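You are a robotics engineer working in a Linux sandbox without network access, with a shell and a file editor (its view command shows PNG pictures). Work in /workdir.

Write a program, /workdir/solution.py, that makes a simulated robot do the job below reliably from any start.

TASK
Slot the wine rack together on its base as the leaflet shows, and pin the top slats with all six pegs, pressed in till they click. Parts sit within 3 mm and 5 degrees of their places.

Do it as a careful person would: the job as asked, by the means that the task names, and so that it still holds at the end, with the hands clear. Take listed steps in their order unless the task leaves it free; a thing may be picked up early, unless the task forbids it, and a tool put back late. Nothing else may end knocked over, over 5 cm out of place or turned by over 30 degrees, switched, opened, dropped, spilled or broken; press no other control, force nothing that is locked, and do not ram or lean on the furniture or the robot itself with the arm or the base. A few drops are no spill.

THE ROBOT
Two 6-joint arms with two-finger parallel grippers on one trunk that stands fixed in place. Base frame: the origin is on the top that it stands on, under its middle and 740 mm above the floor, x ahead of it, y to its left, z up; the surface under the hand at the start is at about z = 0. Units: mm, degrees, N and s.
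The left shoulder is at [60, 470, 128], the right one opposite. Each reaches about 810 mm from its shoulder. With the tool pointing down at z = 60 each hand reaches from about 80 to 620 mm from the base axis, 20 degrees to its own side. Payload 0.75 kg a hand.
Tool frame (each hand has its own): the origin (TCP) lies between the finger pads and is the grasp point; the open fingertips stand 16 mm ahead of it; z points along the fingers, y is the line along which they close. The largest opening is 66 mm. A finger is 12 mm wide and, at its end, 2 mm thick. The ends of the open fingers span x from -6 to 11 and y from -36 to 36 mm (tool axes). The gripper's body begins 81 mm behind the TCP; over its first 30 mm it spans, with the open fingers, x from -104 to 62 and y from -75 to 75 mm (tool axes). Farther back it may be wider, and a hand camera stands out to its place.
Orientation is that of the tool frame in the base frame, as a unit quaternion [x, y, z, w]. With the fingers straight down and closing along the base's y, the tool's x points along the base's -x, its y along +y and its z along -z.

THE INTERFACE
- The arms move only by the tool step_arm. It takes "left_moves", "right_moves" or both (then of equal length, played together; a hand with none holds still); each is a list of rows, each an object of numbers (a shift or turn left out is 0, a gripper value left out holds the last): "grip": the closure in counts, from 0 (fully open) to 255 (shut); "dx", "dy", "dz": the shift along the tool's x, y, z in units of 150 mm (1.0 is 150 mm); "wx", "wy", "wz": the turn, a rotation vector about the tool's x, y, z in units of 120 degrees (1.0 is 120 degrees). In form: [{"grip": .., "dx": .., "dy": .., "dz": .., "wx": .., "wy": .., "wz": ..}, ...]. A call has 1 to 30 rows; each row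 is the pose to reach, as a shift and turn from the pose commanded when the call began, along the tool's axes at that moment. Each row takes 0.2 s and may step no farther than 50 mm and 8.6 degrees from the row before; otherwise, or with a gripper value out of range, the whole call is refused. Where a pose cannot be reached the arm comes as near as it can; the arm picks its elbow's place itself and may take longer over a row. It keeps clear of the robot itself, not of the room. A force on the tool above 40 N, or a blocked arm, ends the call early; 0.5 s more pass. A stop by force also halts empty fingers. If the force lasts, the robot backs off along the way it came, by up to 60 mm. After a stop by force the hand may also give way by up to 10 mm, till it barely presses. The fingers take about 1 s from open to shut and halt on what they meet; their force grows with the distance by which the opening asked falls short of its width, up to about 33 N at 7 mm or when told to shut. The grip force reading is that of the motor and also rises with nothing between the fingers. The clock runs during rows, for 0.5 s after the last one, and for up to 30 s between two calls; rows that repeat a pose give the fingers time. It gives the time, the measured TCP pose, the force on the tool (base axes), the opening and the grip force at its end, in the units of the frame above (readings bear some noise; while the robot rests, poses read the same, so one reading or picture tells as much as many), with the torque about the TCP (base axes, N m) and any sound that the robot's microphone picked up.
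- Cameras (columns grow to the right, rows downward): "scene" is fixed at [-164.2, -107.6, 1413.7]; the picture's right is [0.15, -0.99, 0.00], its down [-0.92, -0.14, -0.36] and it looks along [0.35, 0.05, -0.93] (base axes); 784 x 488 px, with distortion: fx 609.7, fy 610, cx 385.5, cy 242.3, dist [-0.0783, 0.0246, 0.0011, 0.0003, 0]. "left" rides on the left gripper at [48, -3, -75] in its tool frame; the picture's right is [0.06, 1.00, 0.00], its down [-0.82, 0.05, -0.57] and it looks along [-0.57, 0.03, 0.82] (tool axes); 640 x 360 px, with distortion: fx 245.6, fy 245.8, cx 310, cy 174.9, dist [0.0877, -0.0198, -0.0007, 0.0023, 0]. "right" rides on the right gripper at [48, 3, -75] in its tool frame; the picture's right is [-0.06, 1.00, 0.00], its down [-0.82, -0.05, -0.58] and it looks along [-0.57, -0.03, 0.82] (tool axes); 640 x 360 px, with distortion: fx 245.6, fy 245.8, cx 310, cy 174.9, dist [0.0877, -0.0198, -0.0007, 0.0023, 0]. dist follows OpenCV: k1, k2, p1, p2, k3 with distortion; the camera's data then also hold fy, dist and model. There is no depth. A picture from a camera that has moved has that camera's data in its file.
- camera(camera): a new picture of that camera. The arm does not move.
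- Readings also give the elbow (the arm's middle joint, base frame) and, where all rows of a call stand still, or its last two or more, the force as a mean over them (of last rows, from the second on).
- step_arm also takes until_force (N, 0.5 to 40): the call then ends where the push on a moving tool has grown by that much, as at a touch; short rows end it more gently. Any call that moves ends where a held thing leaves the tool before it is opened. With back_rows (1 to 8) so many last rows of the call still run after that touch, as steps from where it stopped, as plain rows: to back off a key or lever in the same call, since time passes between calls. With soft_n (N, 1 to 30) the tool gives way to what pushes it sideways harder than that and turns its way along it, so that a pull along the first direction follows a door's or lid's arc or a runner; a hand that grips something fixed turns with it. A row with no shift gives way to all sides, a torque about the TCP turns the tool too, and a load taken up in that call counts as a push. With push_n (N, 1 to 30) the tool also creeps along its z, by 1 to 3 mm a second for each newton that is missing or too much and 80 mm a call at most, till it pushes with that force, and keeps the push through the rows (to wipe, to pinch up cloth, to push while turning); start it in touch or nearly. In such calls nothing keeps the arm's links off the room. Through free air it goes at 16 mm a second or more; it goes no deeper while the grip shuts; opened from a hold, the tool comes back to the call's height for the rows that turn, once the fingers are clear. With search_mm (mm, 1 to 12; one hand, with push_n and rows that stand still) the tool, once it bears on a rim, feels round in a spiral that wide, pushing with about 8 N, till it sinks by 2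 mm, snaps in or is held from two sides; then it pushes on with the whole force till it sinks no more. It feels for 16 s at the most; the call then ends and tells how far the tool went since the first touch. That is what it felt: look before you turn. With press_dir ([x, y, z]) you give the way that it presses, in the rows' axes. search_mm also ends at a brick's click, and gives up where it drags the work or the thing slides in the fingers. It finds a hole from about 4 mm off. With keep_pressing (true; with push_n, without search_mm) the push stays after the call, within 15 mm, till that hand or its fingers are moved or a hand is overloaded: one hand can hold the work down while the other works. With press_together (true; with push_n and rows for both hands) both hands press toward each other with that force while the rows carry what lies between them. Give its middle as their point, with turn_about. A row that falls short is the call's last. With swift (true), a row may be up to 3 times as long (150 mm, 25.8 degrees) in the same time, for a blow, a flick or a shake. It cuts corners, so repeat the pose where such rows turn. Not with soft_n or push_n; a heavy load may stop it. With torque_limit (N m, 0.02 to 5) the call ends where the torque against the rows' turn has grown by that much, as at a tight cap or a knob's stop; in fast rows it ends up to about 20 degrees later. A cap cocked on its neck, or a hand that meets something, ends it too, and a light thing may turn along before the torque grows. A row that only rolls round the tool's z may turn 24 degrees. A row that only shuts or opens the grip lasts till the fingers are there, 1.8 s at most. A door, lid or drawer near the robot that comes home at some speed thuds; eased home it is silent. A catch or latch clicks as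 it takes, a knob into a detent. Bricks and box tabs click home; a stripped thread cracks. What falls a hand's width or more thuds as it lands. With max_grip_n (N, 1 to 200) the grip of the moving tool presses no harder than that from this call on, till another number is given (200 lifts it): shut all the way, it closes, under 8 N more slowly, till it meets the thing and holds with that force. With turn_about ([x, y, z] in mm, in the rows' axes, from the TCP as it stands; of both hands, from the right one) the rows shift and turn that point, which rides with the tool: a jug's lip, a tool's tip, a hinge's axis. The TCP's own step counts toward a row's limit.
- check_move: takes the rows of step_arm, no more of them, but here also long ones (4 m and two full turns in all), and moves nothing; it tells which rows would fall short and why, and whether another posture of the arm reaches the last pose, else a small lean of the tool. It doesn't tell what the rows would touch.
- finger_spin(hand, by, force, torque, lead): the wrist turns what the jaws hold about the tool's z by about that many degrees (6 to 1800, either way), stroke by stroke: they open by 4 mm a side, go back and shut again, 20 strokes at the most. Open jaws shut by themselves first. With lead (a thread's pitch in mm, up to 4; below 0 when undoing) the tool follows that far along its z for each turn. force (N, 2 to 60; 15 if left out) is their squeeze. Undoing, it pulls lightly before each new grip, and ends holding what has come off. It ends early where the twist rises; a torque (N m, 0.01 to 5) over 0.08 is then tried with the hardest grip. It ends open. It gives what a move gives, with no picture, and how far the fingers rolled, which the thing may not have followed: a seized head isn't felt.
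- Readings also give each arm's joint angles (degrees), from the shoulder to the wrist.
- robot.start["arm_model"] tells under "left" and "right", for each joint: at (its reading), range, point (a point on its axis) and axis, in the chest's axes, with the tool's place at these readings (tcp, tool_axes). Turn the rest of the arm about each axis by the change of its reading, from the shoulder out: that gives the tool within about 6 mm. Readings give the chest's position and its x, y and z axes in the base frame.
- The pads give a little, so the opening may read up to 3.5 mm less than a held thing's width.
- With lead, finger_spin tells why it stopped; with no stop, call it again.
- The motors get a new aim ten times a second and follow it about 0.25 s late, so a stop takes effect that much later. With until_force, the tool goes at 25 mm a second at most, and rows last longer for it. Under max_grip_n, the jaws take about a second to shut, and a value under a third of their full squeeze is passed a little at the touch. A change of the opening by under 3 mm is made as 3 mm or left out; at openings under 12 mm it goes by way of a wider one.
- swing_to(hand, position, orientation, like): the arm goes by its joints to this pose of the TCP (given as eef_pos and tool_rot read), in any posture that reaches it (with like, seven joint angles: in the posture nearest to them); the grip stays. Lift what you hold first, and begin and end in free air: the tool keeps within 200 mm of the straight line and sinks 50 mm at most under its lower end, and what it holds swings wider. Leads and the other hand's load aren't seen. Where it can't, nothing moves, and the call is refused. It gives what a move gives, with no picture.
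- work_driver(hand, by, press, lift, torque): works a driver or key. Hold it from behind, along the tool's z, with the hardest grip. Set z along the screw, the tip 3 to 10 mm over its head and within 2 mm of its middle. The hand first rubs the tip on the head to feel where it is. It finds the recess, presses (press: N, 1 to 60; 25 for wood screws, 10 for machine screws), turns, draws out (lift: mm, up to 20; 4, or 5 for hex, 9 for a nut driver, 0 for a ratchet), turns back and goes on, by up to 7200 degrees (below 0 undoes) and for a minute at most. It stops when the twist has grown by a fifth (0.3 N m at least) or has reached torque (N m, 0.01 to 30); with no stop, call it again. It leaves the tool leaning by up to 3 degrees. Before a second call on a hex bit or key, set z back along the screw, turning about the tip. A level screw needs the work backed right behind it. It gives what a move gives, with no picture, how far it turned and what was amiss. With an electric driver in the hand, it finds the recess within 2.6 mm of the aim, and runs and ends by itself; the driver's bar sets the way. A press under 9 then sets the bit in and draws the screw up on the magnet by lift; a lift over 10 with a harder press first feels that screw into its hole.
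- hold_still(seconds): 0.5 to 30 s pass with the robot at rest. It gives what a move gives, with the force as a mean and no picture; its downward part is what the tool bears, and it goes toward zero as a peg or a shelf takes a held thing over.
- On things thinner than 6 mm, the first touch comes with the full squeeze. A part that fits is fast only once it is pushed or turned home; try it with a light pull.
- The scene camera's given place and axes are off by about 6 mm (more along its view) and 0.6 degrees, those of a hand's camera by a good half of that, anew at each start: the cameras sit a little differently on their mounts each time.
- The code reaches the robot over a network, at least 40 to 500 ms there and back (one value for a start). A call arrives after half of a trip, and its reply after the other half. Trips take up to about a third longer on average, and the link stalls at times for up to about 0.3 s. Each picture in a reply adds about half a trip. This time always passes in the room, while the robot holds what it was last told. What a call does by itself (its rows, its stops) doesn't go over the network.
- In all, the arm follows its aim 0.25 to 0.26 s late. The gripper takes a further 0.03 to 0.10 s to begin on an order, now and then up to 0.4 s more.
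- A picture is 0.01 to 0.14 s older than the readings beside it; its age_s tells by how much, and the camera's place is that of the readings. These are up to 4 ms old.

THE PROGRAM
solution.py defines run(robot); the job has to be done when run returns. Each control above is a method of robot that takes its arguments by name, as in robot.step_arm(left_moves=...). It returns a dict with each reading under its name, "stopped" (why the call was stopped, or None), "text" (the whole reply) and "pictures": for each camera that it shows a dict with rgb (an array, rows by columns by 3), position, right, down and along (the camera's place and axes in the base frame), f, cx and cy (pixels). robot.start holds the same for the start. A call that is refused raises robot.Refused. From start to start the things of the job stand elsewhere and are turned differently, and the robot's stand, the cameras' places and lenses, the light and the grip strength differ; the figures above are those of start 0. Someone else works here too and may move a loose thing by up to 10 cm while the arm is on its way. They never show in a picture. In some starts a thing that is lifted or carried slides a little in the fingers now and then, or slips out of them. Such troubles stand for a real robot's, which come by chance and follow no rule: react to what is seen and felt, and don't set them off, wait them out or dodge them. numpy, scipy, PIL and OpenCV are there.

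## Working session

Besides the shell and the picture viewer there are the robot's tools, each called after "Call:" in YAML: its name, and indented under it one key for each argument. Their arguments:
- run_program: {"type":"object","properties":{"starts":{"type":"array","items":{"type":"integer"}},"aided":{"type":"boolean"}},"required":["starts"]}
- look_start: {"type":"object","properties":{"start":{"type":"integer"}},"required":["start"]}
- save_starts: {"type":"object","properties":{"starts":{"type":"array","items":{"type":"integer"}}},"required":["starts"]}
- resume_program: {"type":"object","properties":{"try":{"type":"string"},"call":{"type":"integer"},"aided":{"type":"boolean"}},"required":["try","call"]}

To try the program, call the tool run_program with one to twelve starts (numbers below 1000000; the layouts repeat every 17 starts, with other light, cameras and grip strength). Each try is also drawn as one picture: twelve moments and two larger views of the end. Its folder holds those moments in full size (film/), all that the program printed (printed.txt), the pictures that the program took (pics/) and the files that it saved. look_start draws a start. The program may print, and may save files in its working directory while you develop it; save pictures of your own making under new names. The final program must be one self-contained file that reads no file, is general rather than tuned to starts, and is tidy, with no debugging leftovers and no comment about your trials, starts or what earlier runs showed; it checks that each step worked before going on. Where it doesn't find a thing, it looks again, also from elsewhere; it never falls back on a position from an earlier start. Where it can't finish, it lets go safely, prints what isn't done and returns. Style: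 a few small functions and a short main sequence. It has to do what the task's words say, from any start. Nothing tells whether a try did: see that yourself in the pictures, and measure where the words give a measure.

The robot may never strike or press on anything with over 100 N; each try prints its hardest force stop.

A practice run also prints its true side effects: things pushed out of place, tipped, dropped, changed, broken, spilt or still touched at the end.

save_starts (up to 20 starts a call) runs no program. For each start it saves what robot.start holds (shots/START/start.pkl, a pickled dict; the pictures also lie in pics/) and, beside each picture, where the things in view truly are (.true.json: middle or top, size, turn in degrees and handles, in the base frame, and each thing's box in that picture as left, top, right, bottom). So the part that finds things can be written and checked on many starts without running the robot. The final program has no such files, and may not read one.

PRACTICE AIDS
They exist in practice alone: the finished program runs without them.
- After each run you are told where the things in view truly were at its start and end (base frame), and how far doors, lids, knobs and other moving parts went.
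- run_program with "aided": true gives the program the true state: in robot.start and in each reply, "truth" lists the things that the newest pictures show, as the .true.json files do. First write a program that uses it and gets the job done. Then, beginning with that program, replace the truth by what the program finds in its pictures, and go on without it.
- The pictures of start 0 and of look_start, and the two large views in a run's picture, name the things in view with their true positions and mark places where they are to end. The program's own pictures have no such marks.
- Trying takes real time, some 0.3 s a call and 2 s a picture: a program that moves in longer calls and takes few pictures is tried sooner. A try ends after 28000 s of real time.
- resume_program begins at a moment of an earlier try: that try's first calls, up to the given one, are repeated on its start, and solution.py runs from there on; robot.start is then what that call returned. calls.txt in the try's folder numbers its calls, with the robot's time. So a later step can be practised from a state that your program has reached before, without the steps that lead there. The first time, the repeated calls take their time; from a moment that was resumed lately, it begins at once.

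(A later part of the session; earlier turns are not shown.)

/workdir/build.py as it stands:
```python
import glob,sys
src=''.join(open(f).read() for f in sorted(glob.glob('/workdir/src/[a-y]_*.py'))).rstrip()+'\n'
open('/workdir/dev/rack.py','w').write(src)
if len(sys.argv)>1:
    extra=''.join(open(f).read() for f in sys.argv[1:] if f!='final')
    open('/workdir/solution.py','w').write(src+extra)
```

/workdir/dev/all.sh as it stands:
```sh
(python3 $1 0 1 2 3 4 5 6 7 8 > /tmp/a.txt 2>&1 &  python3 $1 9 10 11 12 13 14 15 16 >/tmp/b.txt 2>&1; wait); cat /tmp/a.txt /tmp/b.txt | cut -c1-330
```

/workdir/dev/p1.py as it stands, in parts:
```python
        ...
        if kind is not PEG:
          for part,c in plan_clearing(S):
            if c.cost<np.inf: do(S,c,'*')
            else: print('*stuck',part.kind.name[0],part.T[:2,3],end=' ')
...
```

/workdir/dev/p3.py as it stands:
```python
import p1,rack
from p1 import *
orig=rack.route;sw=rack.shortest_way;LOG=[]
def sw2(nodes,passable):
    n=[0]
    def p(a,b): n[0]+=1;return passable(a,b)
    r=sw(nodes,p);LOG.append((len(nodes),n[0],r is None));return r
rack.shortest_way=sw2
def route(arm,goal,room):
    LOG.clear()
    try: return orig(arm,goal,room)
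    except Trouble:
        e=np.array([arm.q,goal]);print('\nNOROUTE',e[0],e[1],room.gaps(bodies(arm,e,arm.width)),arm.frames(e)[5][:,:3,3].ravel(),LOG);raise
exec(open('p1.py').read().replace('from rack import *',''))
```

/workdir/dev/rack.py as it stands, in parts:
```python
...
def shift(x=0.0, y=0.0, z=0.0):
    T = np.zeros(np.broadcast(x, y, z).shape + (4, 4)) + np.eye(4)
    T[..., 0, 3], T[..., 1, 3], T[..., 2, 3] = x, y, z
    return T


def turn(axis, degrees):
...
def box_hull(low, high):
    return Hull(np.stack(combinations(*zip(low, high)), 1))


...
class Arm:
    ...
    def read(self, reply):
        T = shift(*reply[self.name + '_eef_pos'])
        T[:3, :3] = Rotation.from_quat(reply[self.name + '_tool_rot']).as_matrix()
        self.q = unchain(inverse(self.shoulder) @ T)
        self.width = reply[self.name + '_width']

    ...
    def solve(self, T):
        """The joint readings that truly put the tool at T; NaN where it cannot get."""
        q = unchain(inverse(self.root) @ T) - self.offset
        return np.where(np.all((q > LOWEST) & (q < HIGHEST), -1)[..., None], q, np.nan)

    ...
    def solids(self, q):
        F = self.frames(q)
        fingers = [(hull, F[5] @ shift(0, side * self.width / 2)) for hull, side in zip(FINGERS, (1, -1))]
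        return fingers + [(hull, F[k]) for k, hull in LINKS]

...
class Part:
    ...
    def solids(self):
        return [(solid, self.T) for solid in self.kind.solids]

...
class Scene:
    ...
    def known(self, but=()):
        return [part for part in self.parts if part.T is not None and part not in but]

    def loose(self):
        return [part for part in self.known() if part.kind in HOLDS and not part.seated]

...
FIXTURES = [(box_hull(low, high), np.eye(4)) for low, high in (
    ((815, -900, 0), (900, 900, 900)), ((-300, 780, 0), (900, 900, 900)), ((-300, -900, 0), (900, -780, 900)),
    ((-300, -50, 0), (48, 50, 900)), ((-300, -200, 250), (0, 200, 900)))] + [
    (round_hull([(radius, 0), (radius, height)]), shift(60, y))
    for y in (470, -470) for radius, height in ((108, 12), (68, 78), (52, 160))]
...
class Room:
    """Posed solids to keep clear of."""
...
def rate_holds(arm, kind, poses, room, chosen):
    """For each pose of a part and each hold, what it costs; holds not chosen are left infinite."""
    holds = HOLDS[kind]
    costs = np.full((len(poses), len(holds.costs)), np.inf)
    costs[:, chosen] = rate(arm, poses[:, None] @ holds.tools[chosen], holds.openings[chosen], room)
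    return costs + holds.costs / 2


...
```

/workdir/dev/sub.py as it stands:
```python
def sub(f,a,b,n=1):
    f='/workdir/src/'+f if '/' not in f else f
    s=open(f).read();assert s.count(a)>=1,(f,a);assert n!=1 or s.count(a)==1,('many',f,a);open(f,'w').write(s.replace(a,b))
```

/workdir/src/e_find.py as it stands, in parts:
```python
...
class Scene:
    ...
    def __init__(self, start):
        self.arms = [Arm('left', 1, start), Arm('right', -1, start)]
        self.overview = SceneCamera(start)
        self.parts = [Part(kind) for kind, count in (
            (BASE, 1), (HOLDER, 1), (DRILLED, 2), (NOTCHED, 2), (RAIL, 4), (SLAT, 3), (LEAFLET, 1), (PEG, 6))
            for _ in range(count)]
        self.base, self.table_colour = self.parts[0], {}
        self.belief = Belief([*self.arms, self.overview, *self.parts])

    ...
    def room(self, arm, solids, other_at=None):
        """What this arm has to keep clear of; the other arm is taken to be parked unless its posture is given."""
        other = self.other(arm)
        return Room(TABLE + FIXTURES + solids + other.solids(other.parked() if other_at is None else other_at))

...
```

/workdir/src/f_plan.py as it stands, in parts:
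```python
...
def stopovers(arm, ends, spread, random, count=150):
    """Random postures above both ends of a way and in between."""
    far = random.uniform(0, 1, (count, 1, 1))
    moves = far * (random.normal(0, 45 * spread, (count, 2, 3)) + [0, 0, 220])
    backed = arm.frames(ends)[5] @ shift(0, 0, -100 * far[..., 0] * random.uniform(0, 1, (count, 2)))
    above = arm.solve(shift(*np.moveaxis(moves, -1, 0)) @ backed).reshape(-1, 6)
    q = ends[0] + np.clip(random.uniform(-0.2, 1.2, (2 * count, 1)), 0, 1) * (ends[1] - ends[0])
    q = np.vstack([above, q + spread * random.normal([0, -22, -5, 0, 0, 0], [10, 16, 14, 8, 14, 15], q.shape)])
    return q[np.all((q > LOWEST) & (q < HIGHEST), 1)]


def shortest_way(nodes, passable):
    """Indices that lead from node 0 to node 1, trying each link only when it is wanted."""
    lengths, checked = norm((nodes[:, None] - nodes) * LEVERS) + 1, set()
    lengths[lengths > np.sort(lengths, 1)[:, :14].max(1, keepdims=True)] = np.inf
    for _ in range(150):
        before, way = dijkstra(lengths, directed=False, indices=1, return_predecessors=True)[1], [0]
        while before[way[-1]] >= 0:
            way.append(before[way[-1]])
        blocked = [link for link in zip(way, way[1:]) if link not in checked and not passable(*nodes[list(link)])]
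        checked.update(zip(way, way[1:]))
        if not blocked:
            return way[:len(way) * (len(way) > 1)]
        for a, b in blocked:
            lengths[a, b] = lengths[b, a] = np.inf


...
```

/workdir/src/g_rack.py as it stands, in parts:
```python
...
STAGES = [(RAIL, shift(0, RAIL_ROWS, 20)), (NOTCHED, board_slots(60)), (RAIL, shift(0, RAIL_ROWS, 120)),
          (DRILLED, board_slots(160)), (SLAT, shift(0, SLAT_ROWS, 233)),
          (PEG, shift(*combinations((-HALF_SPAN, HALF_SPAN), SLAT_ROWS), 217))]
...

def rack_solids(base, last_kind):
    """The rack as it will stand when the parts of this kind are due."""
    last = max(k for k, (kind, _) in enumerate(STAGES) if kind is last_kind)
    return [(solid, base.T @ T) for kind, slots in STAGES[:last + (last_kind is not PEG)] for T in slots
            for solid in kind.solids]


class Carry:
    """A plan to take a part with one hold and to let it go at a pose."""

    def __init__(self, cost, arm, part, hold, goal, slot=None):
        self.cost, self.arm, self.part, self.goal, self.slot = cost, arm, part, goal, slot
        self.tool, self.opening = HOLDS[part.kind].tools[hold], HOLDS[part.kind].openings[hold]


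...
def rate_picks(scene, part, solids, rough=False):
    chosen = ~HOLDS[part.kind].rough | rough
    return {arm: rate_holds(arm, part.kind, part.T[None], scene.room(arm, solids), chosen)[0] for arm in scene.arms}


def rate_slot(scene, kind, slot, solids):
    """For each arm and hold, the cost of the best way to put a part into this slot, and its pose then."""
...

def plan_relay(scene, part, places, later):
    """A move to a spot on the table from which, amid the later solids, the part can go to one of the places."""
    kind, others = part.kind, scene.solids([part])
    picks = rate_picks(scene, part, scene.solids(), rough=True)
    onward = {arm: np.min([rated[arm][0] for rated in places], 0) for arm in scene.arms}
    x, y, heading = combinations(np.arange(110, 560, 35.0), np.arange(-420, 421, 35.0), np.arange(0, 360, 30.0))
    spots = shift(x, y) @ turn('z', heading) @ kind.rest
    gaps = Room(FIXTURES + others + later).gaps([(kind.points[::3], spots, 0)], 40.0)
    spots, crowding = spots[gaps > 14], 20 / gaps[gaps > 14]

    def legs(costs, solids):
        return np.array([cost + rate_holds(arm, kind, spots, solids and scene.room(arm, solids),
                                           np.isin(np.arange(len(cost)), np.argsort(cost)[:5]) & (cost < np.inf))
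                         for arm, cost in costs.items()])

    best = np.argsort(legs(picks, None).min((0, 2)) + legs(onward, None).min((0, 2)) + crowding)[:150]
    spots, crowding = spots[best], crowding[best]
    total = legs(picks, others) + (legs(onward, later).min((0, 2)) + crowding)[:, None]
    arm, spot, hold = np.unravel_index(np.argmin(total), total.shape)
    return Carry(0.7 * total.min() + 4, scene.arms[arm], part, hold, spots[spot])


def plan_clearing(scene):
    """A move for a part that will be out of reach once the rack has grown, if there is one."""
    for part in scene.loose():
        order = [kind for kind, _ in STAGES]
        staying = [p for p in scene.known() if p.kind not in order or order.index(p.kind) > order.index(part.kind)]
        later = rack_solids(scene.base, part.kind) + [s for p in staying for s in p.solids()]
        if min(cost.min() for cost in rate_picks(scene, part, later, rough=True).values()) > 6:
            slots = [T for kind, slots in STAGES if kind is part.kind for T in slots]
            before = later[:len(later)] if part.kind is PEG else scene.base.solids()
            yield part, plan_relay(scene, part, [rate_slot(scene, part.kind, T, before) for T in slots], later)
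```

```bash
cd /workdir/dev; python3 - <<'E'
from sub import sub
f='f_plan.py'
sub(f,'''    above = arm.solve(shift(*np.moveaxis(moves, -1, 0)) @ backed).reshape(-1, 6)
    q = ends[0] + np.clip(random.uniform(-0.2, 1.2, (2 * count, 1)), 0, 1) * (ends[1] - ends[0])
    q = np.vstack([above, q + spread * random.normal([0, -22, -5, 0, 0, 0], [10, 16, 14, 8, 14, 15], q.shape)])
''','''    above = arm.solve(shift(*np.moveaxis(moves, -1, 0)) @ backed)
    first, last = np.where(np.isnan(above), ends, above).swapaxes(0, 1)
    q = (first + random.uniform(-0.1, 1.1, (3, count, 1)) * (last - first)).reshape(-1, 6)
    q = np.vstack([*above, q + spread * random.normal([0, -12, -8, 0, 0, 0], [6, 14, 14, 8, 12, 15], q.shape)])
''')
sub(f,"[:, :14].max","[:, :20].max")
f='g_rack.py'
s=open('../src/'+f).read();old=s[s.index('def plan_clearing'):]
sub(f,old,'''def plan_clearing(scene, part):
    """A move for a part that would be hard to get at once the rack has grown; None if there is no need."""
    order = [kind for kind, _ in STAGES]
    staying = [s for p in scene.known() if p.kind not in order[:order.index(part.kind) + 1] for s in p.solids()]
    slots = [T for kind, slots in STAGES if kind is part.kind for T in slots]
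    height = slots[-1][2, 3] + part.kind.high[2]
    later = staying + [(box_hull((-135, -95, 0), (135, 95, height)), scene.base.T)]
    now, then = (min(cost.min() for cost in rate_picks(scene, part, solids, True).values()) for solids in (staying, later))
    if then > now + 1:
        return plan_relay(scene, part, [rate_slot(scene, part.kind, T, staying) for T in slots[-3:] + slots[:-3]], later)


''')
s=open('../src/'+f).read();old=s[s.index('def rack_solids'):s.index('class Carry')]
sub(f,old,'')
sub(f,"np.arange(110, 560, 35.0)","np.arange(140, 560, 35.0)")
sub('../dev/p1.py',"""          for part,c in plan_clearing(S):
            if c.cost""","""          for part in S.loose():
            c=plan_clearing(S,part)
            if not c: continue
            if c.cost""")
E
cd ..; python3 build.py; cd dev; bash all.sh p3.py >/dev/null; cat /tmp/a.txt /tmp/b.txt
```

```text
0: *Rs>9/0 *Rp>8/35 Lr2/10 Lr3/10 Rn2/0 Rn8/50 Lr3/10 Lr3/20 Rd3/20 Rd>8/10 Ld3/10 Ls3/20 Ls4/30 Rs4/30 Rp3/35 Rp3/70 Rp4/50 Rp>9/15 Rp3/45 Rp>9/15 Lp3/35 Rp>10/35 Lp3/35 16s
1: *Lp>10/50 *Rp>11/50 *Lp>9/20 *Lp>9/15 *Lp>9/10 Lr2/0 Lr2/0 Ln2/10 Ln3/10 Lr4/30 Lr3/0 Ld3/10 Rd4/50 Ls3/10 Ls3/20 Rs>9/0 Ls3/10 Rp3/40 Lp3/40 Lp3/55 Rp4/45 Lp4/60 Lp>9/25 Lp3/35 20s
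2: *Lp>8/20 *Lp>12/50 Lr2/0 Lr3/10 Rn3/10 Ln3/30 Lr3/10 Lr3/20 Rd3/20 Rd>8/10 Ld2/10 Ls3/20 Ls4/20 Rs6/40 Rp3/45 Lp3/50 Rp3/40 Rp3/35 Lp4/75 Rp7/70 15s
3: *Rp>12/40 *Rp>8/15 Lr2/10 Lr3/20 Rn2/0 Rn3/30 Lr3/20 Lr3/30 Rd3/20 Rd4/50 Rs3/20 Ls4/40 Rs4/30 Rp3/35 Rp3/45 Lp3/35 Rp3/45 Rp4/60 Rp>9/15 Lp3/35 14s
4: *Ls>9/0 *Rp>8/25 *Rp>8/20 *Rp>8/30 Lr2/10 Lr3/20 Rn2/0 Rn>8/0 Ln2/10 Lr3/10 Lr3/30 Rd3/10 Rd>8/0 Ld3/10 Ls3/20 Rs4/30 Rs4/30 Rp3/35 Rp3/45 Rp3/45 Rp4/70 Rp4/70 Rp>9/15 Lp3/35 15s
5: *Lp>11/40 *Rp>8/35 *Rp>9/45 *Rp>12/50 Lr2/0 Lr2/10 Rn6/20 Ln3/30 Lr3/10 Lr3/20 Ld4/30 Rd4/40 Ls3/20 Ls4/30 Rs>9/0 Ls3/20 Rp3/35 Rp3/40 Rp4/45 Lp4/75 Rp5/70 Rp>9/20 Lp3/35 15s
6: *Rp>8/0 Lr2/0 Lr3/20 Rn3/10 Rn3/30 Lr3/10 Lr7/40 Rd3/20 Rd4/50 Ls3/20 Rs3/20 Rs5/30 Rp3/35 Rp4/70 Rp4/70 Rp5/35 Rp>9/0 Rp3/45 Rp>9/15 Lp3/35 15s
7: *stuck s [221.  84.] Lr2/0 Lr3/10 *Ls>9/0 Rn2/0 Ln4/30 Lr3/10 Lr3/20 Rd3/20 Rd>8/10 Ld3/10 Ls3/20 Ls4/20 Rs6/40 Rp3/35 Rp3/35 Rp3/30 Rp4/45 Lp4/80 Rp>10/30 Lp3/35 17s
8: *Lp>9/30 Lr2/0 Lr2/0 Ln2/10 Ln3/20 Lr2/0 Lr3/10 Ld3/20 Ld6/30 Ls3/10 Ls3/20 Rs>9/10 Ls3/20 Rp3/40 Lp3/35 Rp4/45 Rp4/70 Rp>9/5 Lp3/35 Rp>9/20 Lp3/35 15s
9: *Rs>9/10 *Lp>10/40 Lr2/0 Lr2/10 Rn3/10 Ln3/0 Lr3/0 Lr3/20 Rd3/20 Rd>8/10 Ld2/10 Ls3/20 Rs5/30 Rs6/40 Rp3/35 Rp3/55 Rp4/75 Rp>9/10 Lp3/40 Rp>9/25 Lp3/35 Rp>13/50 Lp3/35 18s
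10: *Rs>9/0 *Lp>8/0 *Rp>8/35 *Lp>9/30 *Rp>8/10 *Lp>8/20 Lr2/10 Lr3/20 Rn2/0 Rn5/50 Lr3/10 Lr3/30 Rd3/10 FAIL drilled board [array([ 382., -230.])] Rs3/20 Ls4/30 Rs4/30 Lp3/35 Rp3/35 Rp3/45 Lp3/45 Lp3/50 Rp>11/25 Rp3/35 16s
11: *Lp>8/5 *Rp>8/30 Lr2/0 Lr2/10 Rn5/0 Ln3/30 Lr3/10 Lr3/10 Rd3/20 Rd>8/0 Ld3/0 Ls3/10 Ls3/30 Rs4/30 Rp3/35 Lp3/35 Rp4/50 Rp4/65 Rp4/70 Lp>9/15 Lp3/35 16s
12: *Rs>9/10 *Lp>10/25 *Lp>8/0 *Lp>10/30 Lr2/0 Lr2/10 Rn3/10 Ln4/30 Lr2/0 Lr3/10 Rd4/30 Rd>8/10 Ld2/10 Ls3/10 Ls3/20 Rs7/40 Lp3/35 Rp3/50 Rp3/50 Lp3/35 Rp4/50 Rp>9/50 Lp3/35 18s
13: *Ls>9/0 *Lp>8/0 *Lp>10/30 Lr2/0 Lr3/10 Ln2/10 Rn3/10 Lr3/10 Lr3/20 Rd3/20 Rd>8/0 Ld2/10 Ls3/20 Ls4/30 Rs5/30 Lp3/40 Lp3/45 Rp3/65 Rp4/50 Rp>10/30 Lp4/45 Rp>11/45 Lp3/35 17s
14: *Lp>8/10 *Rp>10/45 *Lp>9/10 Lr2/0 Lr2/0 Ln3/10 Ln4/30 Lr3/0 Lr3/30 Ld3/30 Rd4/50 Ls3/10 Ls3/20 Rs>9/0 Ls3/10 Lp3/35 Lp3/40 Lp3/40 Rp>9/30 Lp3/35 Rp>9/35 Lp3/35 Rp>9/30 Lp3/35 21s
15: *Rp>11/20 Lr3/10 Lr3/30 Rn3/10 Rn>9/0 Ln2/10 Lr3/20 Lr4/30 Rd3/20 Rd5/60 Ls3/30 Rs6/40 Rs>11/0 Ls6/40 Rp3/45 Rp3/45 Rp4/65 Rp4/70 Rp4/70 Rp>10/25 Lp3/40 14s
16: *Rp>11/50 *Rp>8/10 *Lp>8/40 *Lp>8/15 Lr2/0 Lr3/20 Rn2/0 Rn8/50 Lr3/10 Lr3/20 Rd3/10 Rd>8/10 Ld3/10 Ls3/20 Ls4/30 Rs4/30 Lp3/35 Lp3/45 Rp3/45 Lp4/75 Rp4/35 Rp4/75 16s
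```

```bash
cd /workdir/dev; python3 - <<'E'
from sub import sub
f='g_rack.py'
s=open('../src/'+f).read();old=s[s.index('def plan_relay'):s.index('def plan_clearing')]
sub(f,old,'''def plan_relay(scene, part, places, later):
    """A move to a spot on the table from which, amid the later solids, the part can go to one of the places."""
    kind, others = part.kind, scene.solids([part])
    picks = rate_picks(scene, part, scene.solids(), rough=True)
    onward = {arm: np.min([rated[arm][0] for rated in places], 0) for arm in scene.arms}
    if min(cost.min() for cost in picks.values()) == np.inf:
        return None
    x, y, heading = scene.random.uniform((110, -420, 0), (560, 420, 360), (6000, 3)).T
    spots = shift(x, y) @ turn('z', heading) @ kind.rest
    gaps = Room(FIXTURES + others + later).gaps([(kind.points[::3], spots, 0)], 40.0)
    spots, crowding = spots[gaps > 12], 20 / gaps[gaps > 12]

    def leg(costs, poses, solids):
        best = {arm: (cost <= np.sort(cost)[5]) & (cost < np.inf) for arm, cost in costs.items()}
        return np.array([cost + rate_holds(arm, kind, poses, solids and scene.room(arm, solids), best[arm])
                         for arm, cost in costs.items()])

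    hope = leg(picks, spots, None).min((0, 2)) + leg(onward, spots, None).min((0, 2)) + crowding
    for batch in np.array_split(np.argsort(hope)[:720], 6):
        total = leg(picks, spots[batch], others) + (leg(onward, spots[batch], later).min((0, 2)) + crowding[batch])[:, None]
        if total.size and total.min() < np.inf:
            arm, spot, hold = np.unravel_index(np.argmin(total), total.shape)
            return Carry(0.7 * total.min() + 4, scene.arms[arm], part, hold, spots[batch[spot]])


''')
sub(f,"for T in slots[-3:] + slots[:-3]]","for T in slots]")
sub('e_find.py',"self.base, self.table_colour = self.parts[0], {}","self.base, self.table_colour, self.random = self.parts[0], {}, np.random.default_rng(0)")
E
cd ..; python3 build.py; cd dev; (python3 p3.py 10 7 > /tmp/a.txt & python3 p3.py 16 0 >/tmp/b.txt; wait); cat /tmp/a.txt /tmp/b.txt
```

```text
10: *Rs>9/0 *Lp>8/5 *Rp>8/35 *Lp>9/30 *Rp>8/10 *Lp>8/20 Lr2/10 Lr3/20 Rn2/0 Rn5/50 Lr3/10 Lr3/30 Rd3/10 Rd>8/10 Ld3/10 Rs3/20 Ls4/30 Rs5/30 Lp3/35 Lp3/35 Rp3/35 Lp3/35 Rp3/45 Rp>11/25 Rp3/35 17s
7: Lr2/0 Lr3/10 *Ls>9/0 Rn2/0 Ln4/30 Lr3/10 Lr3/20 Rd3/20 Rd>8/0 Ld3/10 Ls3/20 Ls4/20 Rs6/40 Rp3/35 Rp3/35 Rp3/30 Rp4/45 Lp4/80 Rp>10/30 Lp3/40 17s
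16: *Rp>11/50 *Rp>8/10 *Lp>8/40 *Lp>8/15 Lr2/0 Lr3/20 Rn2/0 Rn8/50 Lr3/10 Lr3/20 Rd3/10 Rd>8/0 Ld3/10 Ls3/20 Ls4/30 Rs4/30 Lp3/40 Rp3/35 Rp3/45 Lp3/50 Rp4/35 Rp4/70 15s
0: *Rs>9/0 *Rp>8/35 Lr2/10 Lr3/10 Rn2/0 Rn8/50 Lr3/10 Lr3/20 Rd3/20 Rd>8/10 Ld3/10 Ls3/20 Ls4/30 Rs4/30 Rp3/35 Rp3/70 Rp4/50 Rp>9/15 Rp3/45 Rp>9/15 Lp3/40 Rp>10/40 Lp3/35 18s
```

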